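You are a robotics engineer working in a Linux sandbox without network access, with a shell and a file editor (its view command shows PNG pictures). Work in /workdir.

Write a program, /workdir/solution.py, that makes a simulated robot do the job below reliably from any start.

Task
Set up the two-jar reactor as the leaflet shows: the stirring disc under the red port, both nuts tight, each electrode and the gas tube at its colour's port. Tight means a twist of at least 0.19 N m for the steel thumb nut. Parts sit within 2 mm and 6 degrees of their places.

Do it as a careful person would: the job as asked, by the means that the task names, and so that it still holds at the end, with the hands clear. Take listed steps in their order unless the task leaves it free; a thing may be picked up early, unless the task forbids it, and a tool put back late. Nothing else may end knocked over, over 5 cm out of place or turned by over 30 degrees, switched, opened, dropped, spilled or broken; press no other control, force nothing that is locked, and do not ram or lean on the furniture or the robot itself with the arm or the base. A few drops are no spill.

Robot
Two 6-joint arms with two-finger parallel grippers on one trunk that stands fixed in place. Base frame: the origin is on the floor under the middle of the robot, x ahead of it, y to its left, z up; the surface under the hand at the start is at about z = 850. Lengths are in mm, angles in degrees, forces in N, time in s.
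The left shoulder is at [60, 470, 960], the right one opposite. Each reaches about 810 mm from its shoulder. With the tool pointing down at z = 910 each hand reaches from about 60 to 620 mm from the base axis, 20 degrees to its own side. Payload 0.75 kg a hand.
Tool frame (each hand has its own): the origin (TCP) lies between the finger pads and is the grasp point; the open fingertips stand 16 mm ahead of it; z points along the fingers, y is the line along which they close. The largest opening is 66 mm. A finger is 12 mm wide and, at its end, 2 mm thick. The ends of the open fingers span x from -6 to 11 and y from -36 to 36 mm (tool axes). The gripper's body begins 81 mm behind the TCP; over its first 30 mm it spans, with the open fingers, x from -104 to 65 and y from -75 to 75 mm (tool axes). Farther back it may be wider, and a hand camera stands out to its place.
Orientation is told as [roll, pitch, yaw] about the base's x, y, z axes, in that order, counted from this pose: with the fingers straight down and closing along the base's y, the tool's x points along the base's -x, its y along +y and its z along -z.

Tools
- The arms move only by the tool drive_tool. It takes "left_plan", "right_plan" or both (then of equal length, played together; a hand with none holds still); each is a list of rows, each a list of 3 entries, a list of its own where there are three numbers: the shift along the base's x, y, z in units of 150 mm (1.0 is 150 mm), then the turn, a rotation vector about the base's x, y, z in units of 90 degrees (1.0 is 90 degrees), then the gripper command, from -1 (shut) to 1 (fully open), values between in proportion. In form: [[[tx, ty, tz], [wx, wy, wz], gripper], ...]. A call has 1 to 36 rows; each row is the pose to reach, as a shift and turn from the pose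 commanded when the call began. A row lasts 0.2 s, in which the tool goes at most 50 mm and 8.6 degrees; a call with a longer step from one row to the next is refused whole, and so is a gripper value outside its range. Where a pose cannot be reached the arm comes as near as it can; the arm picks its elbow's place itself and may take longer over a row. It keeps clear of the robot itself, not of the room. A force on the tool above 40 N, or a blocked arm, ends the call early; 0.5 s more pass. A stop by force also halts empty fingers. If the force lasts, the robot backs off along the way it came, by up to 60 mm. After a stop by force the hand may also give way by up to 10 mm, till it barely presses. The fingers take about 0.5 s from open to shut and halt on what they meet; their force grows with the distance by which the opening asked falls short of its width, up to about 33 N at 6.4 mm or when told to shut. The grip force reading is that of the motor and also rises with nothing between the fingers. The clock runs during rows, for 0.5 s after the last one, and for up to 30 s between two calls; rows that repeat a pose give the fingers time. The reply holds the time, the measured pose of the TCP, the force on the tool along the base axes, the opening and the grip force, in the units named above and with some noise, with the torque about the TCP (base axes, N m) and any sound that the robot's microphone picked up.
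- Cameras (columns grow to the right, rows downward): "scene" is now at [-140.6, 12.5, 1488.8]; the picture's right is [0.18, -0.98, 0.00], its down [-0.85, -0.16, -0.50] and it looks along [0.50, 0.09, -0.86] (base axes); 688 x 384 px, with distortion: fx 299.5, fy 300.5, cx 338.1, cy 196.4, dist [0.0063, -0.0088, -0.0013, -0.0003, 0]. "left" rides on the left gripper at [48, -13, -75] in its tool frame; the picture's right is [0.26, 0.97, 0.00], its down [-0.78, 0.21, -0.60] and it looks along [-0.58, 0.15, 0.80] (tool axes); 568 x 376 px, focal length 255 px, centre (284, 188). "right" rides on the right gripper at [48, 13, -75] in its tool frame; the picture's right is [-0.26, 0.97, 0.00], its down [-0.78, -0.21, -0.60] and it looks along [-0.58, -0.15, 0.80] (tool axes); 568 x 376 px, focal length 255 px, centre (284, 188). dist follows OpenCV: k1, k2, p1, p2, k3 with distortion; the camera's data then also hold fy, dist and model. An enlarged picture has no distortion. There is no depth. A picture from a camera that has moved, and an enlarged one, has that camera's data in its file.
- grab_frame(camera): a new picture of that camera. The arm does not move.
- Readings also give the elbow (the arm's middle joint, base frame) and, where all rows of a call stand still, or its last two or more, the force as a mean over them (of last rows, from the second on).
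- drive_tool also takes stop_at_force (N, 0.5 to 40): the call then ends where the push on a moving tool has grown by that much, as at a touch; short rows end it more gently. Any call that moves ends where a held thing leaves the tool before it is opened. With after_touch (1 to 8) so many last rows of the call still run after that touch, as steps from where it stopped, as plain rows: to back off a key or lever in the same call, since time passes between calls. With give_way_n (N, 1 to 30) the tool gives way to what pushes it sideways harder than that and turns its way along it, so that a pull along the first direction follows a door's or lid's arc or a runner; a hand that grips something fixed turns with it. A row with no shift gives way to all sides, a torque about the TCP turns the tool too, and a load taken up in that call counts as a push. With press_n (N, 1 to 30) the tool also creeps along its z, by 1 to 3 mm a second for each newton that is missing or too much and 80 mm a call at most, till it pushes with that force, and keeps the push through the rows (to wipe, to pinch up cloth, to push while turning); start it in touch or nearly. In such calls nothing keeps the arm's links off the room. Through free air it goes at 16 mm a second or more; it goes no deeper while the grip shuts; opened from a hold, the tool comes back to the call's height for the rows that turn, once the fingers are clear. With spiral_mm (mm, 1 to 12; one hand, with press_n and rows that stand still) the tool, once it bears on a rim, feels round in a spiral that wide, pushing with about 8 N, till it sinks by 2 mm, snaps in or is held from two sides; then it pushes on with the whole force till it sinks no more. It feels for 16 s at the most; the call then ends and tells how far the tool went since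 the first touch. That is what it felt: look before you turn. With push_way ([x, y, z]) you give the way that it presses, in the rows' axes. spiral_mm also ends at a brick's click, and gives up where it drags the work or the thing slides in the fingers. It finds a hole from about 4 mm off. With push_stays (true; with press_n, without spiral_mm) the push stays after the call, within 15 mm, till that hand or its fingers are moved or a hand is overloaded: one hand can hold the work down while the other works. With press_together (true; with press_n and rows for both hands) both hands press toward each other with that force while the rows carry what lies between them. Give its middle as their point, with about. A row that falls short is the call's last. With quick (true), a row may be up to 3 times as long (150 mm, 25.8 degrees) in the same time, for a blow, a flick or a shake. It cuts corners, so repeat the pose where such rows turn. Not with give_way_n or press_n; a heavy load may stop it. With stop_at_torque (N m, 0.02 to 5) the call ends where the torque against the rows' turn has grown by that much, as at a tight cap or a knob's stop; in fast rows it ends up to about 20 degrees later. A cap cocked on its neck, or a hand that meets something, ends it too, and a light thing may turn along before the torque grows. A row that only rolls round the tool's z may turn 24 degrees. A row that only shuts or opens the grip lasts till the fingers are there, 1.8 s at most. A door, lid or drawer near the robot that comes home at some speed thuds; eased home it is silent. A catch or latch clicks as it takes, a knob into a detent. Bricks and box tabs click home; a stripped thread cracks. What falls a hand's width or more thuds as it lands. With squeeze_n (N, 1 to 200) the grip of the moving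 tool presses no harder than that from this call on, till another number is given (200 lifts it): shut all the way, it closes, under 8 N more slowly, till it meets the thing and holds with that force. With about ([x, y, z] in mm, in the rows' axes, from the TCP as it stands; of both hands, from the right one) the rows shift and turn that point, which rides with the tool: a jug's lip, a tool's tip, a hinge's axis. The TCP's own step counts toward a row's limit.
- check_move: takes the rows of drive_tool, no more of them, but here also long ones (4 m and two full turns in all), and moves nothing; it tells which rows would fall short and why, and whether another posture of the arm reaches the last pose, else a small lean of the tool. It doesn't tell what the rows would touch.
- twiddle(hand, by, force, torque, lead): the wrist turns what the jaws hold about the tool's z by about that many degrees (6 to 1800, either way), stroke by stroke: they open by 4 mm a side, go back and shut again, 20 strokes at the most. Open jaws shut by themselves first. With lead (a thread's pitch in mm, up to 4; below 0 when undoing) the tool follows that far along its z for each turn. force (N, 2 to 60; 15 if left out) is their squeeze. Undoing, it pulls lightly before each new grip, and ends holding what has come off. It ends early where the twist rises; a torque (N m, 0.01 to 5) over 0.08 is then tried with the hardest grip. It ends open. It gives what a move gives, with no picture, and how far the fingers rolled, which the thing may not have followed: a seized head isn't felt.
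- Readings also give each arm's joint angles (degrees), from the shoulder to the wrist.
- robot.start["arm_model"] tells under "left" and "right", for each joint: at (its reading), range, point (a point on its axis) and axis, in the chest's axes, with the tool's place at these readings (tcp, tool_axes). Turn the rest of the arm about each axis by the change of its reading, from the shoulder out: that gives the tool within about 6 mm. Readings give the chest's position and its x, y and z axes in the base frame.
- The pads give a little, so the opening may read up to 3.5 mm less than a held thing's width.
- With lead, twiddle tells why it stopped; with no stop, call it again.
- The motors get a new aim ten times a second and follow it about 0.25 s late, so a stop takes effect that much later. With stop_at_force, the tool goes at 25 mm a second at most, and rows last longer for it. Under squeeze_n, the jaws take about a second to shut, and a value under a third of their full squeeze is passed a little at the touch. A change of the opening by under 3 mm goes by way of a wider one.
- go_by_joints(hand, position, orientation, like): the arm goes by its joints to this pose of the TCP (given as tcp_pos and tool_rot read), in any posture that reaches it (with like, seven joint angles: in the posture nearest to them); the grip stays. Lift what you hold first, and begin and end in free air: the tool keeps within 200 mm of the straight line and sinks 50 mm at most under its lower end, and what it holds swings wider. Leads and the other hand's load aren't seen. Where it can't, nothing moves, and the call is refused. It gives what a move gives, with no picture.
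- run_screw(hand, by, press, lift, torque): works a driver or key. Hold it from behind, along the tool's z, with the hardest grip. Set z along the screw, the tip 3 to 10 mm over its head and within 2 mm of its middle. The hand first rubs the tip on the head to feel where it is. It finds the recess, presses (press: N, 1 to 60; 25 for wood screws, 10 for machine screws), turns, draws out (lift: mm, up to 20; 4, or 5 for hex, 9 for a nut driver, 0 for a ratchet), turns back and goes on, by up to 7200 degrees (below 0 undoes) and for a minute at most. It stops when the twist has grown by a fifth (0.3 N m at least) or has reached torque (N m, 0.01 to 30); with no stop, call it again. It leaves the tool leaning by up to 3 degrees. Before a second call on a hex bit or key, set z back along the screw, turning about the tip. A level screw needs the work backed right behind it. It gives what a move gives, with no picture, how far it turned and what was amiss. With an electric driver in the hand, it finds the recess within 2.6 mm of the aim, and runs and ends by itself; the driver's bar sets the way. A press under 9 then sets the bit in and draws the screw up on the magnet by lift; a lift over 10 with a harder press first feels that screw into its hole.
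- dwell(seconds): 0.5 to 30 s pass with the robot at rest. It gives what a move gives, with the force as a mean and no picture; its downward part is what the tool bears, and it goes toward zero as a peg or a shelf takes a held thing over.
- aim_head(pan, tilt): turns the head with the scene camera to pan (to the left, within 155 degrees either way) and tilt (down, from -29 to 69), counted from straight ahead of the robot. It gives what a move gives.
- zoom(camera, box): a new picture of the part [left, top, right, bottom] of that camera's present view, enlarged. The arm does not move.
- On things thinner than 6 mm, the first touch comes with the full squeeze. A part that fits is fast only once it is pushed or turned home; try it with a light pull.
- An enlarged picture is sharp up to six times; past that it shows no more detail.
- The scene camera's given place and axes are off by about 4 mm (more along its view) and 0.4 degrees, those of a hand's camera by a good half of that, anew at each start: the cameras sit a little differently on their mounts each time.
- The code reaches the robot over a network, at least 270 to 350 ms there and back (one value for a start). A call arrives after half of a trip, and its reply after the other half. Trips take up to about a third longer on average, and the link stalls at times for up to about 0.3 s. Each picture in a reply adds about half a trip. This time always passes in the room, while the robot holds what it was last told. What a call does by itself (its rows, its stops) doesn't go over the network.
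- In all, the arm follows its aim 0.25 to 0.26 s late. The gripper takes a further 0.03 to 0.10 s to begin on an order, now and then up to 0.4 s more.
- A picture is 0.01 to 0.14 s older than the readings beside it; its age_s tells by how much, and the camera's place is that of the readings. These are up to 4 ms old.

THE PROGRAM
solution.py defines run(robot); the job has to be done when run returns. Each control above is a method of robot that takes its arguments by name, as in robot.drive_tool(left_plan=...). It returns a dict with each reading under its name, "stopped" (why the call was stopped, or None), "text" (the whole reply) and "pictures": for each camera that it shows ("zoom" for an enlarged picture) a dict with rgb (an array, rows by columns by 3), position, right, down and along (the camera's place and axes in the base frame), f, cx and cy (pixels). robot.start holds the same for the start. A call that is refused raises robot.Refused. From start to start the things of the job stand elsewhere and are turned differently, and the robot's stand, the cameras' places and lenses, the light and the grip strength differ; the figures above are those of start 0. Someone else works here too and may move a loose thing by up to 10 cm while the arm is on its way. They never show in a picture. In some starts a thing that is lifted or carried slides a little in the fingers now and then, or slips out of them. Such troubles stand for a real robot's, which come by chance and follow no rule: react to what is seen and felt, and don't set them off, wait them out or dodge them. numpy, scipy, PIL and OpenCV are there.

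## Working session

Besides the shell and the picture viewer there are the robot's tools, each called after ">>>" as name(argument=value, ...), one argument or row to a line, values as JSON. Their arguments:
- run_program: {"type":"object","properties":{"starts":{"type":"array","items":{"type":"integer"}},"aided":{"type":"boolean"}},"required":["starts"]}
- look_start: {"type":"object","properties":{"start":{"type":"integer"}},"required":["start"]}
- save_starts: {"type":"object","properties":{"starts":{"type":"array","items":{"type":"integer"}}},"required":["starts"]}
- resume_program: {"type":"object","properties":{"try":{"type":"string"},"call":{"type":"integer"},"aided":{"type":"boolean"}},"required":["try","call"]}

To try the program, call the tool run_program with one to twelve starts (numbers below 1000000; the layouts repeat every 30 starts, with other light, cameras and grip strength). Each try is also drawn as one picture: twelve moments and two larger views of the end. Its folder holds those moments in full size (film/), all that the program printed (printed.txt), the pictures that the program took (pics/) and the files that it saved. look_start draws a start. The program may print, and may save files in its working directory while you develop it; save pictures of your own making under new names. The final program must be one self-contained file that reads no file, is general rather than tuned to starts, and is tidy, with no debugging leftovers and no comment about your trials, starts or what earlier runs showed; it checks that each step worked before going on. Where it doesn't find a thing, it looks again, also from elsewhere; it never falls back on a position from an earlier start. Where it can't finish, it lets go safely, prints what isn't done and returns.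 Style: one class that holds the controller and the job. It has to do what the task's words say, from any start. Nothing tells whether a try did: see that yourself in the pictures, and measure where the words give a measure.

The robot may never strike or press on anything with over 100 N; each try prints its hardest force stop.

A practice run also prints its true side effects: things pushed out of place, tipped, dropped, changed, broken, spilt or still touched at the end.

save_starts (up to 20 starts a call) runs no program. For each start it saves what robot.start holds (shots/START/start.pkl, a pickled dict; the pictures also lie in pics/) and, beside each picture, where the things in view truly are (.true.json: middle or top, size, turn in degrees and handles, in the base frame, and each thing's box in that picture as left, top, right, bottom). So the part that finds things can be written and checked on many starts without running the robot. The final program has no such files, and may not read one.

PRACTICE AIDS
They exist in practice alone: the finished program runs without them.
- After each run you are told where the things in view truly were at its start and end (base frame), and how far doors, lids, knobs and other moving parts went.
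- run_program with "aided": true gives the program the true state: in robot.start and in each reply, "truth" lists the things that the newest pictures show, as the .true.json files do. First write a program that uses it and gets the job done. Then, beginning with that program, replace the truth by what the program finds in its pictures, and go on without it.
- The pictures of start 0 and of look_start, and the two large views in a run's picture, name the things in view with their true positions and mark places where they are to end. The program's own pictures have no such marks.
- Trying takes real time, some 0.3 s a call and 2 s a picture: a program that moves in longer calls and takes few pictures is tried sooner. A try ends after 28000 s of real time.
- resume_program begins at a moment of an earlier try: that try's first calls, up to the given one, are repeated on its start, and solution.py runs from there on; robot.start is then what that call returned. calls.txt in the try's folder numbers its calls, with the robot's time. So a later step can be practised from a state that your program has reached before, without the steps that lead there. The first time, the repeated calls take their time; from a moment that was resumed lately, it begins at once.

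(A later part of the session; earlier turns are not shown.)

```bash
cd /workdir && ls && wc -l src/*.py dev/*.py && cat solution.py | head -20 && cat src/a_geometry.py src/b_things.py
```

```text
dev
pics
runs
shots
sim.out
solution.py
src
src_bak1
start0
   350 src/a_geometry.py
   237 src/b_things.py
   353 src/c_vision.py
   458 src/d_robot.py
   554 src/e_handling.py
    80 dev/base.py
    23 dev/dims.py
     5 dev/ed.py
  1952 dev/job.py
    17 dev/lay.py
    43 dev/m_finger.py
    31 dev/m_lid.py
    16 dev/m_stand.py
    21 dev/m_world.py
     9 dev/m_world2.py
    24 dev/m_world3.py
     2 dev/mk.py
    16 dev/mkdb.py
     6 dev/ov.py
    13 dev/plot.py
    17 dev/replay.py
    13 dev/rv.py
    69 dev/shape.py
    19 dev/sheet.py
    75 dev/sim.py
    10 dev/t_first.py
    19 dev/t_hard.py
    22 dev/t_hard2.py
    21 dev/t_hint.py
    14 dev/t_jar.py
    25 dev/t_kin.py
    11 dev/t_look.py
    16 dev/t_rival.py
    16 dev/t_scene.py
    21 dev/t_see.py
     5 dev/t_see2.py
    13 dev/t_sit.py
    12 dev/t_x.py
    10 dev/t_y.py
   121 dev/vis.py
    81 dev/wrap.py
    56 dev/x_jar.py
  4876 total
import sys
sys.path.insert(0,'/workdir/dev')
from x_jar import *
def run(robot):
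    go(robot)
"""Sets up the two-jar reactor.

Lengths are in mm, poses are 4 x 4 matrices. The work frame has its origin on the mat under the
middle of the stand, x away from the robot, y to the left and z up. The joint readings are off by
some degrees, so each arm is calibrated against the set-up board in every picture that it takes.
"""
from contextlib import suppress
from functools import cache
from types import SimpleNamespace as Record

import cv2
import numpy as np
from numpy.linalg import inv, norm
from scipy.spatial.transform import Rotation

cv2.setNumThreads(1)

DEG = np.pi / 180
X, Y, Z = 0, 1, 2
UP = np.array([0., 0., 1.])


# ---------------------------------------------------------------- poses

def shift(x=0., y=0., z=0.):
    """A shift; an array of x gives an array of poses."""
    T = np.zeros(np.shape(x) + (4, 4)) + np.eye(4)
    T[..., X, 3], T[..., Y, 3], T[..., Z, 3] = x, y, z
    return T


def spin(axis, angle):
    """A turn about a coordinate axis; an array of angles gives an array of poses."""
    i, j = (axis + 1) % 3, (axis + 2) % 3
    T = np.tile(np.eye(4), np.shape(angle) + (1, 1))
    T[..., i, i] = T[..., j, j] = np.cos(angle)
    T[..., j, i] = np.sin(angle)
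    T[..., i, j] = -np.sin(angle)
    return T


@cache
def compass(count):
    """That many turns about z, evenly spread."""
    return spin(Z, np.arange(count) * 2 * np.pi / count)


def framed(axes, place):
    T = shift(*place)
    T[:3, :3] = Rotation.from_matrix(axes).as_matrix()
    return T


def gap(goal, pose):
    """The shift and the rotation vector that take pose to goal."""
    turn = Rotation.from_matrix(goal[:3, :3] @ pose[:3, :3].T).as_rotvec()
    return np.r_[goal[:3, 3] - pose[:3, 3], turn]


def nudged(pose, step):
    """The pose after a shift and a turn about its own origin, both in the outer axes."""
    T = shift(*(pose[:3, 3] + step[:3]))
    T[:3, :3] = cv2.Rodrigues(np.array(step[3:], float))[0] @ pose[:3, :3]
    return T


def carry(pose, points):
    return points @ pose[..., :3, :3].swapaxes(-1, -2) + pose[..., None, :3, 3]


def point(pose, x=0., y=0., z=0.):
    return pose[..., :3, :] @ [x, y, z, 1.]


def unit(v):
    return v / (norm(v, axis=-1, keepdims=True) + 1e-12)


def lean(pose):
    """Degrees between the pose's z and the vertical."""
    return np.arccos(np.clip(pose[..., 2, 2], -1, 1)) / DEG


def spread(shifts, degrees):
    """Covariance of a pose from its standard deviations."""
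    return np.diag(np.r_[np.broadcast_to(shifts, 3), np.broadcast_to(degrees, 3) * DEG] ** 2)


def turned_spread(cov, pose):
    """A covariance told in the axes of pose, in the outer axes."""
    R = np.kron(np.eye(2), pose[:3, :3])
    return R @ cov @ R.T


# ---------------------------------------------------------------- solids

def tube(radius, low, high, bore=0., x=0., y=0.):
    return Record(kind='tube', a=np.array([x, y, low], float), b=np.array([x, y, high], float),
                  radius=radius, bore=bore, skins={})


def rod(a, b, radius):
    """A cylinder whose ends show no edge."""
    return Record(kind='rod', a=np.array(a, float), b=np.array(b, float), radius=radius, bore=0.,
                  skins={})


def ring(radius, z, x=0., y=0.):
    """A circle on a level face: a hole's rim or a colour mark."""
    return Record(kind='ring', a=np.array([x, y, z], float), radius=radius)


def block(low, high, corner=0.):
    return Record(kind='block', a=np.array(low, float), b=np.array(high, float), corner=corner,
                  normals=np.r_[np.eye(3), -np.eye(3)], bounds=np.r_[high, np.negative(low)],
                  skins={})


def wedge(faces):
    """A convex solid given by rows (normal, bound); it only hides what lies behind it."""
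    faces = np.array(faces, float)
    return Record(kind='wedge', normals=faces[:, :3], bounds=faces[:, 3])


def wire(a, b):
    return Record(kind='wire', a=np.array(a, float), b=np.array(b, float))


def body(name, solids, pose=None):
    return Record(name=name, solids=solids, pose=np.eye(4) if pose is None else pose)


def outline(solids, eye):
    """Points and tangents of the edges and silhouettes of solids, as seen from eye."""
    points, tangents = [], []

    def circle(centre, radius):
        turns = compass(int(11 * radius ** .5))
        points.append(centre + radius * turns[:, :3, X])
        tangents.append(turns[:, :3, Y])

    def line(a, b, trim=0.):
        length = norm(b - a)
        if length > 2 * trim + 1:
            count = int(3 * length ** .5)
            along = trim + (length - 2 * trim) * (np.arange(count)[:, None] + .5) / count
            points.append(a + along * (b - a) / length)
            tangents.append(np.tile((b - a) / length, (count, 1)))

    for s in solids:
        if s.kind == 'ring':
            circle(s.a, s.radius)
        elif s.kind == 'wire':
            line(s.a, s.b)
        elif s.kind == 'block':
            for k in range(3):
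                for first in (s.a, s.b):
                    for second in (s.a, s.b):
                        ends = np.array([s.a, s.b])
                        ends[:, k - 1], ends[:, k - 2] = first[k - 1], second[k - 2]
                        line(*ends, s.corner)
        elif s.kind in ('tube', 'rod'):
            if s.kind == 'tube':
                for radius in filter(None, (s.radius, s.bore)):
                    circle(s.a, radius)
                    circle(s.b, radius)
            axis = unit(s.b - s.a)
            side = eye - s.a - (eye - s.a) @ axis * axis
            c = s.radius / (norm(side) + 1e-9)
            if c < 1:
                across = np.cross(axis, unit(side)) * (1 - c * c) ** .5
                for offset in (c * unit(side) + across, c * unit(side) - across):
                    line(s.a + s.radius * offset, s.b + s.radius * offset)
    return np.vstack(points), np.vstack(tangents)


def hidden(bodies, eye, points):
    """Which points some body hides from eye."""
    covered = np.zeros(len(points), bool)
    for b in bodies:
        back = inv(b.pose)
        start = point(back, *eye)
        rays = carry(back, points) - start
        length = norm(rays, axis=1)
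        rays /= length[:, None]
        for s in b.solids:
            if s.kind in ('block', 'wedge'):
                slope = rays @ s.normals.T + 1e-9
                cross = (s.bounds - s.normals @ start) / slope
                enter = np.where(slope < 0, cross, 0).max(1)
                leave = np.where(slope > 0, cross, length[:, None]).min(1)
                covered |= np.minimum(leave, length) - np.maximum(enter, 0) > .4
            elif s.kind in ('tube', 'rod'):
                axis = unit(s.b - s.a)
                height, slope = (start - s.a) @ axis, rays @ axis + 1e-9
                ends = np.sort([-height / slope, (norm(s.b - s.a) - height) / slope], axis=0)
                enter, leave = np.maximum(ends[0], 0), np.minimum(ends[1], length)
                side, flat = start - s.a - height * axis, rays - slope[:, None] * axis
                A, B = (flat * flat).sum(1) + 1e-12, flat @ side
                radii = np.array([[s.radius - .05], [s.bore + .05]])
                root = np.sqrt(np.maximum(B * B - A * (side @ side - radii ** 2), 0))
                inside = np.minimum((root - B) / A, leave) - np.maximum((-root - B) / A, enter)
                covered |= inside[0] - np.maximum(inside[1], 0) > .4
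    return covered


def skin(solids, step):
    """Points on the surfaces of solids, about step apart."""
    def spaced(low, high):
        return np.linspace(low, high, int(np.ceil(abs(high - low) / step)) + 1)

    def surface(s):
        if s.kind == 'block':
            lines = list(map(spaced, s.a, s.b))
            faces = [lines[:k] + [[s.a[k], s.b[k]]] + lines[k + 1:] for k in range(3)]
            return [np.stack(np.meshgrid(*face), -1).reshape(-1, 3) for face in faces]
        axis = unit(s.b - s.a)
        u = unit(np.cross(axis, [1, .001, 0]))
        t = np.linspace(0, 2 * np.pi, 4 * max(2, int(1.8 * s.radius / step)), endpoint=False)
        radial = np.cos(t)[:, None] * u + np.sin(t)[:, None] * np.cross(axis, u)
        return ([s.a + h * axis + s.radius * radial for h in spaced(0, norm(s.b - s.a))]
                + [end + r * radial for end in (s.a, s.b) for r in spaced(s.bore, s.radius)])

    solids = [s for s in solids if s.kind in ('block', 'tube', 'rod')]
    for s in solids:
        if step not in s.skins:
            s.skins[step] = np.vstack(surface(s))
    return np.vstack([s.skins[step] for s in solids])


# ---------------------------------------------------------------- the arm and its hand

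SIDES = {'left': 1, 'right': -1}
AXES = (Z, Y, Y, Z, Y, Z)
LINKS = np.array([[0, 0, 0], [59.55, 0, 300], [0, 0, 300], [0, 0, 0], [0, 0, 0], [0, 0, 199.7]])
JOINT_RANGE = np.array([[-120, -95, 32, -160, 14, -165], [120, 64, 170, 160, 120, 165]]) * DEG
FRICTION_LAG = np.array([.17, .6, .33, .12, .12, .12]) * DEG
EASY_REACH = 580.
DOWN = spin(Y, np.pi)
WIDEST = 66.
FINGER_TIP = 16.
PAD_MIDDLE = 3.7
FINGER_EDGE = 8.6

# An arm's errors: 6 joint offsets, 7 link shifts, the base's and the tool's turn, and a small
# remainder of the pose that holds only near the present posture.
OFFSETS, SHIFTS, BASE_TURN, TOOL_TURN, REMAINDER = (
    slice(0, 6), slice(6, 27), slice(27, 30), slice(30, 33), slice(33, 39))
ERROR_SIZES = np.r_[[3 * DEG] * 6, [10] * 3, [2.5] * 15, [3] * 3, [.4 * DEG] * 3, [.3 * DEG] * 3,
                    [.4] * 3, [.12 * DEG] * 3]


def forward(joints, errors=np.zeros(39)):
    """The tool's pose from the shoulder, and how it changes with each of the errors."""
    shifts = errors[SHIFTS].reshape(7, 3)
    frames = [nudged(np.eye(4), np.r_[shifts[0], errors[BASE_TURN]])]
    pivots = []
    for axis, angle, link in zip(AXES, joints + errors[OFFSETS], LINKS + shifts[1:]):
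        pivots.append((frames[-1][:3, axis], frames[-1][:3, 3]))
        frames.append(frames[-1] @ spin(axis, angle) @ shift(*link))
    tool = frames[-1] @ nudged(np.eye(4), np.r_[0, 0, 0, errors[TOOL_TURN]])
    pivots += [(axis, shifts[0]) for axis in np.eye(3)]
    axes, centres = np.array(pivots).swapaxes(0, 1)
    swings = np.c_[np.cross(axes, tool[:3, 3] - centres), axes].T
    slopes = np.zeros((6, 39))
    slopes[:, OFFSETS], slopes[:, BASE_TURN] = swings[:, :6], swings[:, 6:]
    slopes[:3, SHIFTS] = np.hstack([frame[:3, :3] for frame in frames])
    slopes[3:, TOOL_TURN] = tool[:3, :3]
    slopes[:, REMAINDER] = np.eye(6)
    return nudged(tool, errors[REMAINDER]), slopes


def inverse(tool):
    """Joint angles, elbow up, for tool poses told from the shoulder."""
    upper, fore = norm(LINKS[1]), norm(LINKS[2])
    bend = np.arctan2(LINKS[1, X], LINKS[1, Z])
    wrist = point(tool, z=-LINKS[5, Z])
    span = norm(wrist, axis=-1)
    waist = np.arctan2(wrist[..., Y], wrist[..., X])
    slant = np.arccos(wrist[..., Z] / span)
    spare = (upper ** 2 - fore ** 2) / span
    shoulder = slant - np.arccos(np.clip((span + spare) / (2 * upper), -1, 1)) - bend
    forearm = slant + np.arccos(np.clip((span - spare) / (2 * fore), -1, 1))
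    M = spin(Y, -forearm) @ spin(Z, -waist) @ tool
    return np.stack([waist, shoulder, forearm - shoulder, np.arctan2(M[..., 1, 2], M[..., 0, 2]),
                     lean(M) * DEG, np.arctan2(M[..., 2, 1], -M[..., 2, 0])], -1)


def camera_mount(side):
    axes = np.array([[.256, .9667, 0], [-.7756, .2054, -.5968], [-.577, .1527, .8024]])
    if side < 0:
        axes *= [[-1, 1, -1], [1, -1, 1], [1, -1, 1]]
    return framed(axes.T, (47.6, -12.66 * side, -74.8))


def finger_edges(opening):
    """The sharp edges of the fingertips, in the tool frame."""
    edges = []
    for s in (-1, 1):
        front = np.array([8.56, s * (opening / 2 - .11), 16.])
        back = np.array([-1.17, s * (opening / 2 - .11), 16.1])
        outer = front + [0, s * 2.19, 0]
        inner_way, outer_way = np.array([-.361, s * .1, -1]), np.array([.202, s * .428, -1])
        edges += [wire(front - [1.5, 0, 0], back + [1.5, 0, 0]),
                  wire(back + 2 * inner_way, back + 55 * inner_way),
                  wire(outer + 2 * outer_way, outer + 28 * outer_way)]
    return edges


def finger_covers(opening):
    """Convex covers of the fingers, a little too large."""
    return [wedge([[0, 0, 1, 16.6], [0, 0, -1, 85], [-1, 0, .37, 7.8], [1, 0, .29, 13.9],
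                   [0, -s, -.08, -opening / 2 - .7], [0, s, .47, opening / 2 + 10.4]])
            for s in (-1, 1)]


HAND_BODY = skin([block((-18, -75, -105), (18, 75, -81)), block((-33, -38, -140), (25, 38, -81)),
                  block((45, -23, -92), (65, 23, -70)), block((-104, -21, -135), (-50, 21, -86)),
                  rod((0, 0, -140), (0, 0, -235), 36)], 12)


def hand_points(opening):
    """Points on the hand in the tool frame, and the room that each of them likes to have."""
    points = []
    for back in (0, 3, 6, 9, 12, 15, 18, 21, 25, 32, 40, 50, 62, 75, 88):
        low, high = -1.2 - .37 * min(back, 60), 8.6 + .22 * back + .15 * max(back - 32, 0)
        thick = min(2.2 + .45 * back, 26)
        points += [(x, s * (opening / 2 + y), FINGER_TIP - back) for s in (-1, 1)
                   for x in np.linspace(low, min(high, 28), 5) for y in (.1 * back, thick)]
    points = np.r_[points, HAND_BODY]
    return points, np.interp(points[:, Z], [-80, FINGER_TIP], [13, 4])


def straight(start, goal):
    """The straight way between two poses, as a function from 0 to 1."""
    step = gap(goal, start)
    return lambda t: nudged(start, t * step)


def stepped(way, pace, least=1):
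    """Poses along a way, one for each row, that start and stop gently."""
    marks = [way(t) for t in np.linspace(0, 1, 9)]
    steps = np.array([gap(b, a) for a, b in zip(marks, marks[1:])])
    rows = 8 * max(norm(steps[:, :3], axis=1).max() / pace,
                   norm(steps[:, 3:], axis=1).max() / (6 * DEG))
    if rows < .02 and not least:
        return []
    speeds = np.r_[.4, np.ones(int(rows)), .4] if rows > 1 else np.ones(1)
    speeds = np.r_[.4, speeds[1:-1], 1, .4] if speeds.sum() < rows else speeds
    return [way(t) for t in np.cumsum(speeds) / speeds.sum()]


# ---------------------------------------------------------------- the things of the job

MAT_HEIGHT = 856.
TABLE = -6.
MAT = block((-87.5, -390, TABLE), (127.7, 390, 0), 12)
HOLDER_HOLES = [(102, y) for y in (-50, 0, 50)]
HOLDER_TOP, RACK_TOP = 12., 77.2
BOARD = [MAT, block((88, -70, 0), (116, 70, HOLDER_TOP), 3),
         *[ring(5.8, HOLDER_TOP, *at) for at in HOLDER_HOLES],
         block((19.7, -386, 70), (110, -144, RACK_TOP), 1)]
RACK_SHADE = [wedge([[1, 0, 0, 110], [-1, 0, 0, -21], [0, 1, 0, -144], [0, -1, 0, 386],
                     [0, 0, 1, 70], [0, 0, -1, 0]])]
LEAFLET = [block((-1, -131, 0), (1, 291, 315))]
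LEAFLET_POSE = shift(135) @ spin(Y, 32 * DEG)

WELL_Y, POST_Y, FLOOR, WELL_TOP, POST_TOP, STUD_TOP = 52., 98., 14., 26., 92., 113.4
STAND = [block((-37.4, -109.8, 2), (37.4, 109.8, FLOOR - .8), 1)] + [
    solid for s in (-1, 1) for solid in (
        tube(33.85, FLOOR - .6, WELL_TOP - .3, 28.8, y=s * WELL_Y),
        tube(5, FLOOR - .6, 87.3, y=s * POST_Y), tube(10.9, 87.3, POST_TOP, y=s * POST_Y),
        tube(2.7, POST_TOP, STUD_TOP - .7, y=s * POST_Y))]

PORTS = {'red': (-14, 59), 'green': (14, 59), 'yellow': (-14, -59), 'blue': (14, -59)}
ELECTRODES = ('green', 'red', 'yellow')
LEG_Y, LID_TOP = 39., 10.
LID = [block((-28, -110, 0), (28, 110, LID_TOP), 7)]
LID += [ring(r, LID_TOP, 0, s * y) for s in (-1, 1) for r, y in ((3.5, POST_Y), (4.5, LEG_Y))]
LID += [ring(r, LID_TOP, *at) for at in PORTS.values() for r in (5.7, 11.4)]

ELECTRODE = [tube(3, 0, 72), tube(7, 72, 90), tube(1, 90, 102)]
BRIDGE = [rod((0, -26, 113), (0, 26, 113), 4)] + [
    solid for s in (-1, 1) for solid in (
        tube(4, 0, 62, y=s * LEG_Y), tube(7, 62, 68, y=s * LEG_Y),
        rod((0, s * LEG_Y, 68), (0, s * LEG_Y, 100), 4))]
JAR_BORE = 25.
SHAPES = {
    'jar': [tube(28, .5, 70), ring(JAR_BORE, 70)],
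    'disc': [tube(10, 3, 7)],
    'collar': [rod((0, 0, 0), (0, 0, 7.2), 24.5), tube(29, 7.2, 15, 21)],
    'lid': LID,
    'nut': [rod((0, 0, 0), (0, 0, 4.5), 6), tube(12.65, 4.5, 13), ring(3.3, 13)],
    'bushing': [tube(5.3, 0, 9), tube(8, 9, 18), ring(3.2, 18)],
    'red': ELECTRODE, 'green': ELECTRODE, 'yellow': ELECTRODE,
    'blue': [tube(3, 0, 61), tube(5.2, 61, 70), tube(8, 70, 90), tube(2, 90, 104)],
    'bridge': BRIDGE,
}

# How each part is gripped: its width there, how low on it the fingertips may reach, how far
# behind the tips its middle lies, and how far the tool may lean from the part's axis.
GRIPS = {name: Record(width=w, floor=f, depth=d, lean=l) for names, (w, f, d, l) in {
    ('jar',): (57, 44, 14, 50), ('disc',): (20, 5.5, 2.5, 50), ('collar',): (58, 8, 4, 50),
    ('lid',): (56, 1.5, 5, 40), ('nut',): (26, 3.5, 5.5, 65), ('bushing',): (16, 10.2, 5, 70),
    ('red', 'green', 'yellow'): (14, 74, 8, 70), ('blue',): (16, 73, 8, 70),
    ('bridge',): (8, 105, 8, 50)}.items() for name in names}
LONG_PARTS = ('lid', 'bridge')


def looks(mark, hint, match, colour=None, reach=3, lying=None):
    """How a part is known: a point of it that has to show within reach of a colour, the shares of
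    its outline that have to lie on edges from afar and from near, and how high that point is when
    the part lies on its side.
    """
    return Record(mark=np.array(mark, float), hint=hint, match=match, colour=colour, reach=reach,
                  lying=lying)


LOOKS = {
    'lid': looks((*PORTS['red'], LID_TOP), .4, .6, 'red', 8),
    **{colour: looks((0, 0, 84), .05, .45, colour, lying=7) for colour in PORTS},
    'bridge': looks((0, 0, 113), .05, .4, 'straw', lying=5),
    'collar': looks((0, 0, 15), .3, .5, 'orange', 25),
    'jar': looks((0, 0, 35), .25, .45, lying=28),
    'nut': looks((0, 0, 13), .45, .65),
    'disc': looks((0, 0, 7), .45, .52, 'white'),
    'bushing': looks((0, 0, 12), .25, .58, 'black', 4, lying=8),
}

# Ranges of hue, saturation and value.
COLOURS = {
    'red': [((170, 110, 40), (180, 255, 255)), ((0, 110, 40), (6, 255, 255))],
    'orange': [((4, 130, 60), (17, 255, 255))], 'yellow': [((16, 130, 60), (32, 255, 255))],
    'straw': [((16, 50, 60), (34, 190, 255))], 'green': [((55, 90, 30), (90, 255, 255))],
    'blue': [((104, 130, 40), (122, 255, 255))], 'white': [((0, 0, 90), (180, 70, 255))],
    'black': [((0, 0, 0), (180, 255, 75))],
}
RACK_SLOTS = [(95, y) for y in (-175, -235, -295, -355)]
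SLOTS = {**{colour: [(*at, 7 if colour == 'blue' else 5) for at in RACK_SLOTS] for colour in PORTS},
         'bridge': [(37, -265, 15)], 'bushing': [(*at, 3) for at in HOLDER_HOLES]}
LOOK_ALIKES = {'nut': 'disc', 'disc': 'nut'}
HOVER = 14.
NUT_DROP, PITCH, TIGHT = 6.3, 1., .27
SECOND_MOUTH = {'jar': 8., 'blue': 9.}
PECKS = [(0, 0)] * 2 + [(r * np.cos(a * DEG), r * np.sin(a * DEG)) for r, angles in (
    (1.4, (0, 180, 60, 240, 120, 300)), (2.7, (0, 180, 90, 270, 45, 225, 135, 315))) for a in angles]
LID_CLEAR_X = -64.
AWKWARD = 25.
ATTEMPTS = 5
SPARE_SPOTS = [(-64, y) for y in range(-120, 121, 40)] + [
    (x, y) for x in (-60, 0, 60) for y in (180, 250, 320)]


def place(name, seat, depth, tilt=90):
    """A step of the leaflet: a part, its pose on the stand, how far it sinks into it, and the
    tool's tilt up to which the hand's camera sees enough of the part.
    """
    return Record(name=name, seat=seat, depth=depth, tilt=tilt, cost=0)


LID_SEAT = shift(z=POST_TOP)
STEPS = [
    *[place('jar', shift(0, s * WELL_Y, FLOOR), WELL_TOP - FLOOR) for s in (-1, 1)],
    place('disc', shift(0, WELL_Y, FLOOR + 4), 66),
    *[place('collar', shift(0, s * WELL_Y, POST_TOP - 15), 7) for s in (-1, 1)],
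    place('lid', LID_SEAT, STUD_TOP - POST_TOP),
    *[place('nut', LID_SEAT @ shift(0, s * POST_Y, LID_TOP + NUT_DROP),
            STUD_TOP - POST_TOP - LID_TOP - NUT_DROP) for s in (1, -1)],
    *[place('bushing', LID_SEAT @ shift(*PORTS[colour], LID_TOP - 9), 9) for colour in ELECTRODES],
    *[place(colour, LID_SEAT @ shift(*PORTS[colour], LID_TOP + 9 - 72), 72, 30)
      for colour in ELECTRODES],
    place('blue', LID_SEAT @ shift(*PORTS['blue'], LID_TOP - 70), 70),
    place('bridge', LID_SEAT @ shift(z=LID_TOP - 62), 62)]


def mouth_marks(name):
    """Points round the openings that a part goes into, from the middle between them."""
    apart = {'lid': POST_Y, 'bridge': LEG_Y}.get(name, 0)
    radius = 29 if name in ('jar', 'disc', 'collar') else 9
    circle = point(compass(8), radius)
    return np.r_[circle + [0, apart, 0], circle - [0, apart, 0]]


def part(name, pose):
    return body(name, SHAPES[name], pose)


def extent(thing):
    """Points on a thing, in the work frame."""
    return carry(thing.pose, skin(thing.solids, 8))


def middle(thing):
    points = extent(thing)
    return (points.min(0) + points.max(0)) / 2


def top_of(thing):
    """A point in the middle of a thing, a little under its top."""
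    return np.r_[middle(thing)[:2], extent(thing)[:, Z].max() - 8]


def stands_in_hole(thing):
    return thing.name in (*PORTS, 'bridge') and lean(thing.pose) < 45


def rise(thing):
    """How far a thing has to be lifted to be free of what it stands in."""
    foot = thing.pose[Z, 3]
    rim = RACK_TOP if foot < 20 else POST_TOP + LID_TOP + 9
    return rim + 10 - foot if stands_in_hole(thing) else 30


def overhang(thing, tool):
    """How far the tool has to rise for its fingertips to be level with the thing's top."""
    tips = carry(tool, hand_points(GRIPS[thing.name].width)[0])[:, Z].min()
    return max(extent(thing)[:, Z].max() - tips, 0)


def fits(name, opening):
    """Whether fingers that were told to shut and read this opening hold such a part."""
    return GRIPS[name].width - 5 < opening < GRIPS[name].width + 2.5


def grasp(name, floor, tilt, sway):
    """The tool's pose on a part, with the fingertips down to floor: the line along which they
    close slopes by sway, and the tool leans about that line by tilt.
    """
    depth = min(GRIPS[name].depth, 4.5) if abs(tilt) > 58 * DEG else GRIPS[name].depth
    height = floor + depth * np.cos(tilt) + 4.9 * abs(np.sin(tilt))
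    across = spin(Z, np.pi / 2 * (name in LONG_PARTS))
    return (shift(z=height) @ across @ spin(X, sway) @ spin(Y, -tilt) @ DOWN
            @ shift(-1 if name == 'nut' else -PAD_MIDDLE, 0, depth - FINGER_TIP))


def holds(name, tight):
    """The grasps on a part, the most upright first; in a tight spot, by its very top and aslant."""
    g, top = GRIPS[name], skin(SHAPES[name], 8)[:, Z].max()
    options = []
    for sway in range(-24, 25, 4) if tight else (0,):
        floor = top - 4.3 - g.width / 2 * abs(np.sin(sway * DEG)) if tight else g.floor
        options += [Record(pose=turn @ grasp(name, floor, tilt * DEG, sway * DEG), tilt=tilt,
                           sway=sway, cost=(tilt / 15) ** 2 + abs(sway) / 2 + 5 * tight)
                    for tilt in range(-g.lean, g.lean + 1, 5)
                    for turn in compass(2 if name == 'lid' else 1)]
    return sorted(options, key=lambda hold: hold.cost)


# ---------------------------------------------------------------- room to move

CELL, CORNER, CELLS = 1.5, np.array([-450., -780.]), (600, 1040)
MARGINS = np.array([0, 1.5, 3, 4.5, 6, 9, 12, 15, 21])


def cells_of(points):
    """The height map's cells under points, counted row by row."""
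    row, column = (np.clip((points[..., k] - CORNER[k]) / CELL, 0, CELLS[k] - 1).astype(int)
                   for k in (X, Y))
    return row * CELLS[Y] + column


def piled(heights, bodies):
    """A height map with the bodies added."""
    heights = heights.copy()
    for b in bodies:
        points = carry(b.pose, skin(b.solids, 1.2))
        np.maximum.at(heights.ravel(), cells_of(points), points[:, Z].astype(np.float32))
    return heights


def widened(heights):
    """The height map grown sideways by each of the margins."""
    layers = [heights]
    for count, step in enumerate(np.diff(MARGINS / CELL).round().astype(int)):
        form = cv2.MORPH_RECT if count == 1 else cv2.MORPH_ELLIPSE
        layers.append(cv2.dilate(layers[-1], cv2.getStructuringElement(form, (2 * step + 1,) * 2)))
    return [layer.ravel() for layer in layers]


def clearance(terrain, points, below=0.):
    """How far each point, lowered by below, is from the terrain sideways; -1 inside it."""
    cells, heights = cells_of(points), points[..., Z] - below
    near = terrain[-1][cells] >= heights
    cells, heights = cells[near], heights[near]
    room = np.full(near.shape, MARGINS[-1])
    room[near] = np.r_[-1, MARGINS][sum(layer[cells] < heights for layer in terrain)]
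    return room
```

```bash
cd /workdir && cat src/c_vision.py
```

```text
# ---------------------------------------------------------------- fitting outlines to pictures

DIRECTIONS = compass(8)[:, :2, X].astype(np.float32)


def view_of(picture, pose):
    """A picture with its lens, its camera's pose and what hides things in it."""
    return Record(rgb=picture['rgb'], focal=picture['f'], pose=pose, covers=[], maps={},
                  centre=np.array([picture['cx'], picture['cy']]))


def told_pose(picture):
    return framed(np.c_[picture['right'], picture['down'], picture['along']], picture['position'])


def project(view, points):
    axes = view.pose[:3, :3].T
    local = axes @ points.reshape(-1, 3).T - axes @ view.pose[:3, 3:]
    pixels = view.focal * local[:2] / np.maximum(local[2], 1) + view.centre[:, None]
    return pixels.T.reshape(points.shape[:-1] + (2,))


def in_frame(view, pixels, border=3):
    return ((pixels > border) & (pixels < np.array(view.rgb.shape[1::-1]) - border)).all(-1)


def edge_field(rgb, blur):
    """Squared colour gradient as a vector of twice its angle, so that its sign doesn't count."""
    smooth = cv2.GaussianBlur(np.sqrt(rgb.astype(np.float32) + 8), (0, 0), blur)
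    gx, gy = (cv2.Scharr(smooth, cv2.CV_32F, k, 1 - k, scale=1 / 32) for k in (1, 0))
    add = np.ones((1, 3), np.float32)
    return np.dstack([cv2.transform(gx * gx - gy * gy, add), cv2.transform(2 * gx * gy, add)])


def edges(view, blur):
    """The view's edge field in units of its grain."""
    if blur not in view.maps:
        field = edge_field(view.rgb, blur)
        view.maps[blur] = field / (6 * np.median(norm(field[::3, ::3], axis=2)) + 1e-4 / blur ** 2)
    return view.maps[blur]


def softened(field):
    """An edge field in which all clear edges count alike."""
    return field / (np.hypot(field[..., :1], field[..., 1:]) + 2)


def doubled(normals):
    x, y = normals[..., 0], normals[..., 1]
    return np.stack([x * x - y * y, 2 * x * y], -1)


def sample(image, pixels, method=cv2.INTER_LINEAR):
    pixels = pixels.astype(np.float32)
    return cv2.remap(image, pixels[..., 0], pixels[..., 1], method)


def posed_outline(bodies, eye):
    points, tangents = [], []
    for b in bodies:
        p, t = outline(b.solids, point(inv(b.pose), *eye))
        points.append(carry(b.pose, p))
        tangents.append(t @ b.pose[:3, :3].T)
    return np.vstack(points), np.vstack(tangents)


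def contour(view, bodies, others=()):
    """Points and tangents of the bodies' outlines that show in the view."""
    eye = view.pose[:3, 3]
    points, tangents = posed_outline(bodies, eye)
    shown = in_frame(view, project(view, points))
    shown[shown] = ~hidden([*bodies, *others, *view.covers], eye, points[shown])
    return points[shown], tangents[shown]


def pixel_normals(view, points, tangents):
    pixels = project(view, points)
    along = unit(project(view, points + .01 * tangents) - pixels)
    return pixels, along[..., ::-1] * [-1, 1]


def edge_peaks(view, pixels, normals, reach, blur):
    """Offsets and strengths of the edges that cross the normals within reach."""
    steps = np.arange(-reach, reach + .1, .5)
    field = sample(edges(view, blur), pixels[:, None] + steps[:, None] * normals[:, None],
                   cv2.INTER_CUBIC)
    across = (field * doubled(normals)[:, None]).sum(2)
    before, at, after = across[:, :-2], across[:, 1:-1], across[:, 2:]
    peak = (at > before) & (at >= after) & (at > .75 * norm(field[:, 1:-1], axis=2))
    offset = steps[1:-1] + .25 * (before - after) / np.minimum(before - 2 * at + after, -1e-9)
    at = np.where(peak, at, 0)
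    return np.where(peak, offset, 0), at / (at + 1.5) * (1 + .15 * np.log1p(at ** .5))


def edges_within(view, reach):
    """For each of 8 directions, the clearest edge across it within reach pixels."""
    if ('within', reach) not in view.maps:
        field = softened(edges(view, 1.))
        planes = np.maximum(DIRECTIONS @ field.reshape(-1, 2).T, 0).reshape(8, *field.shape[:2])
        form = cv2.getStructuringElement(cv2.MORPH_ELLIPSE, (2 * reach + 1,) * 2)
        planes = np.array([cv2.dilate(plane ** 2, form) for plane in planes])
        planes -= .4 * planes.mean(0)
        planes[:, [0, -1]] = planes[:, :, [0, -1]] = planes.mean()
        view.maps['within', reach] = planes
    return view.maps['within', reach]


def pixel_slopes(view, points, normals, pivot):
    """How far each pixel moves along its normal when the points shift and turn about pivot."""
    local = (points - view.pose[:3, 3]) @ view.pose[:3, :3]
    ray = np.c_[normals, -(normals * local[:, :2]).sum(1) / local[:, 2]] * view.focal / local[:, 2:]
    ray = ray @ view.pose[:3, :3].T
    return np.c_[ray, np.cross(points - pivot, ray)]


def motion(step, pivot):
    return nudged(shift(*pivot), step) @ shift(*-pivot)


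def moved(bodies, T):
    return [body(b.name, b.solids, T @ b.pose) for b in bodies]


def leaders(points, apart, most):
    """The indices of the first few points that keep apart from each other."""
    rest, chosen = np.arange(len(points)), []
    while len(rest) and len(chosen) < most:
        chosen.append(rest[0])
        rest = rest[norm(points[rest] - points[rest[0]], axis=1) > apart]
    return chosen


def rough_steps(view, bodies, pivot, cov, others=()):
    """Searches the view for the bodies as far as cov allows, with ever narrower tolerance."""
    points, tangents = contour(view, bodies, others)
    if len(points) < 8:
        return np.zeros((1, 6))
    dice = np.random.default_rng(0)
    keep = dice.permutation(len(points))[:250]
    points, normals = points[keep], pixel_normals(view, points[keep], tangents[keep])[1]
    direction = (doubled(normals) @ DIRECTIONS.T).argmax(1)
    root = np.linalg.cholesky(cov)
    slopes = pixel_slopes(view, points, normals, pivot) @ root / len(points) ** .5
    sizes, ways = np.linalg.svd(slopes, full_matrices=False)[1:]
    best, scatter = np.zeros((1, 6)), np.full(6, 1.2)
    for reach in (9, 6, 4, 3, 2, 1):
        if reach > max(sizes[0], 1):
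            continue
        count = int(min(60 * len(best) ** .5 * np.maximum(2 * scatter * sizes / reach, 1).prod(), 5000))
        tries = np.r_[best, np.resize(best, (count, 6)) + scatter * dice.normal(size=(count, 6))]
        steps = tries @ ways @ root.T
        turns = Rotation.from_rotvec(steps[:, 3:]).as_matrix()
        pixels = project(view, (points - pivot) @ turns.swapaxes(1, 2) + steps[:, None, :3] + pivot)
        u, v = (np.clip(pixels[..., k] + .5, 0, view.rgb.shape[1 - k] - 1).astype(int) for k in (0, 1))
        score = edges_within(view, reach)[direction, v, u].mean(1) - .002 * (tries ** 2).sum(1)
        tries = tries[np.argsort(-score)]
        best = np.r_[tries[leaders(tries * sizes, 3, 6)], tries[:5 * reach]]
        scatter = np.minimum(.4 * reach / sizes, .6)
    return best[leaders(best * sizes, 3, 5)] @ ways @ root.T


FINE = ((4, 1.), (2.5, 1.), (1.5, .7))
COARSE = ((5, 1.2),) + FINE


def fit(views, bodies, pivot, cov, others=(), step=np.zeros(6), rounds=FINE):
    """The rigid step about pivot that lays the bodies' outlines on the views' edges.

    cov tells how far off the bodies may be. The result holds the step, its covariance, the share
    of the outline that lies on an edge, and the number of outline points in view.
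    """
    prior = inv(cov)
    for reach, blur in rounds:
        T = motion(step, pivot)
        found = []
        for view in views:
            points, tangents = contour(view, moved(bodies, T), others)
            if len(points):
                pixels, normals = pixel_normals(view, points, tangents)
                found.append((view, carry(inv(T), points), pixels, normals,
                              *edge_peaks(view, pixels, normals, reach + 1, blur)))
        for width in reach * np.array([.7, .5, .35]):
            T = motion(step, pivot)
            weight, pull, matched, count = prior.copy(), -prior @ step, 0., 0
            for view, points, pixels, normals, offsets, strengths in found:
                points = carry(T, points)
                misses = offsets - ((project(view, points) - pixels) * normals).sum(1)[:, None]
                trust = strengths / (1 + (misses / width) ** 2) ** 2
                pick = np.arange(len(points)), trust.argmax(1)
                slopes = pixel_slopes(view, points, normals, pivot + step[:3])
                weighted = slopes.T * trust[pick] / (4 * width) ** 2
                weight += weighted @ slopes
                pull += weighted @ misses[pick]
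                near = abs(misses[pick]) < max(1, view.focal / 700)
                matched += np.minimum(strengths[pick], 1) @ near
                count += len(points)
            step = step + np.linalg.solve(weight, pull)
    return Record(step=step, cov=inv(weight), score=matched / max(count, 1), count=count)


def search(views, bodies, pivot, cov, others=()):
    """Like fit, for bodies that may be many pixels off in the first view."""
    options = []
    for step in rough_steps(views[0], bodies, pivot, cov, others):
        options.append(fit(views, bodies, pivot, cov, others, step, COARSE))
        if options[-1].score > .68:
            break
    return max(options, key=lambda found: found.score - .004 * found.step @ inv(cov) @ found.step)


def votes(view, bodies, spots, tile, shades=(), most=60):
    """The share of the bodies' outline that lies on edges when they are shifted to each spot."""
    if 'soft' not in view.maps:
        view.maps['soft'] = softened(edges(view, 1.))
    shares = np.zeros(len(spots))
    tiles = spots[:, :2] // tile @ [1, 1000]
    for here in (tiles == k for k in np.unique(tiles)):
        centre = spots[here].mean(0)
        eye = view.pose[:3, 3] - centre
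        points, tangents = posed_outline(bodies, eye)
        shown = np.flatnonzero(~hidden([*bodies, *shades], eye, points))
        shown = shown[np.linspace(0, len(shown) - 1, min(most, len(shown))).astype(int)]
        normals = doubled(pixel_normals(view, points[shown] + centre, tangents[shown])[1])
        pixels = project(view, points[shown] + spots[here, None])
        shares[here] = np.einsum('ijk,jk->i', sample(view.maps['soft'], pixels), normals) / len(shown)
    return shares


def board_place(view, bodies, shades):
    """Where the work frame's origin lies in the base frame, by a view of the scene camera."""
    spots = np.stack(np.meshgrid(np.arange(150, 620, 5.), np.arange(-300, 400, 5.), MAT_HEIGHT),
                     -1).reshape(-1, 3)
    origin = spots[votes(view, bodies, spots, 120, shades, 500).argmax()]
    T = shift(*origin)
    found = fit([view], moved(bodies, T), origin, spread((5, 5, 3), .4), moved(shades, T))
    return origin + found.step[:3], found.score


# ---------------------------------------------------------------- finding the loose parts

def grid(xs, ys, step, height=0.):
    x, y = np.meshgrid(np.arange(*xs, step), np.arange(*ys, step))
    return np.c_[x.ravel(), y.ravel(), np.full(x.size, height)]


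def past_mat(spots):
    """How far spots lie outside the mat, and the way out across its nearest edge."""
    over = spots @ MAT.normals[[0, 1, 3, 4]].T - MAT.bounds[[0, 1, 3, 4]]
    return over.max(-1), MAT.normals[[0, 1, 3, 4]][over.argmax(-1)]


def free_ground(terrain, step, room):
    """Spots on the mat and on the table around it with that much room about them."""
    spots = grid((-110, 300), (-520, 600), step)
    spots[:, Z] = np.where(past_mat(spots)[0] < 0, 0, TABLE)
    return spots[clearance(terrain, spots * [1, 1, 0] + 2 * UP) >= min(room, MARGINS[-1])]


def in_sight(view, points, things):
    """Which points the view shows from near enough and steeply enough."""
    eye = view.pose[:3, 3]
    distance = norm(eye - points, axis=1)
    shown = (in_frame(view, project(view, points), 8) & (distance < 420)
             & (eye[Z] - points[:, Z] > .55 * distance))
    shown[shown] = ~hidden([*things, *view.covers], eye, points[shown])
    return shown


def near_colour(view, points, colour, reach):
    """Which points show within reach of a patch of that colour."""
    hsv = cv2.cvtColor(view.rgb, cv2.COLOR_RGB2HSV)
    mask = sum(cv2.inRange(hsv, low, high) for low, high in COLOURS[colour])
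    mask = cv2.morphologyEx(mask, cv2.MORPH_OPEN, np.ones((2, 2), np.uint8))
    apart = cv2.distanceTransform((mask == 0).astype(np.uint8), cv2.DIST_L2, 3)
    u, v = np.clip(project(view, points).round().astype(int), 0, np.array(mask.shape[::-1]) - 1).T
    return apart[v, u] < reach * view.focal / norm(points - view.pose[:3, 3], axis=1) + 1


def resting_poses(name, fallen):
    """The ways in which a part may stand or lie with its mark over the origin."""
    look = LOOKS[name]
    headings = compass(18 if name in ('jar', 'bushing') else 90)
    if fallen:
        return headings @ shift(z=look.lying) @ spin(Y, np.pi / 2) @ shift(*-look.mark)
    return headings @ shift(*-look.mark[:2]) if name == 'lid' else np.eye(4)[None]


def hints(view, name, spots, poses, things):
    """The places and poses at which the view may show a part, the likeliest first."""
    look = LOOKS[name]
    marks = spots + point(poses[0], *look.mark)
    likely = in_sight(view, marks, [])
    if look.colour:
        likely[likely] = near_colour(view, marks[likely], look.colour, look.reach)
    spots, marks = spots[likely], marks[likely]
    shares = np.array([votes(view, [part(name, pose)], spots, 80) for pose in poses])
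    best = shares.max(0)
    order = np.argsort(-best)[:(best > look.hint).sum()]
    order = order[in_sight(view, marks[order], things)]
    found = []
    for k in order[leaders(spots[order], .7 * GRIPS[name].width, 4)]:
        found.append(part(name, shift(*spots[k]) @ poses[shares[:, k].argmax()]))
        found[-1].share = best[k]
    return found


def leanings(thing):
    """The poses that a thing may have at its place: lying any way round, or leaning off the mat."""
    if thing.name == 'bushing' and lean(thing.pose) > 45:
        centre = shift(*middle(thing))
        return centre @ compass(16) @ inv(centre) @ thing.pose
    foot = skin(thing.solids[:1], 8)[:, X].max()
    spot = thing.pose[:3, 3]
    over, outward = past_mat(spot)
    if thing.name not in ('jar', 'collar', 'disc') or not -8 < over < foot + 3:
        return [thing.pose]
    over = np.clip(over, 0, foot)
    slope = -TABLE / (foot + over)
    tipped = np.r_[0, 0, -slope * over, slope * np.cross(UP, outward)]
    flat = shift(*spot[:2])
    return flat, shift(z=TABLE) @ flat, nudged(flat, tipped)


def matched(view, thing, others, doubt):
    """The best fit of a resting thing to a close view, no farther off than about doubt."""
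    options = []
    for guess in (part(thing.name, pose) for pose in leanings(thing)):
        centre = middle(guess)
        tipped = 2 < lean(guess.pose) < 45
        cov = spread((doubt, doubt, 1.2 if tipped else .6), (5, 5, 2) if tipped else (.6, .6, 6))
        found = search([view], [guess], centre, cov, others)
        found.pose = motion(found.step, centre) @ guess.pose
        options.append(found)
    return max(options, key=lambda found: found.score)


def confirms(name, found):
    """Whether a fit shows that a part is where it is expected."""
    return found.count > 25 and found.score > min(LOOKS[name].match, .42)


def convincing(view, name, found, others):
    """Whether a fit shows a part where none was known."""
    look = LOOKS[name]
    mark = carry(found.pose, look.mark[None])
    if found.count <= 25 or found.score <= look.match:
        return False
    if look.colour and not near_colour(view, mark, look.colour, look.reach)[0]:
        return False
    return (name not in LOOK_ALIKES
            or matched(view, part(LOOK_ALIKES[name], found.pose), others, 3).score < found.score)
```

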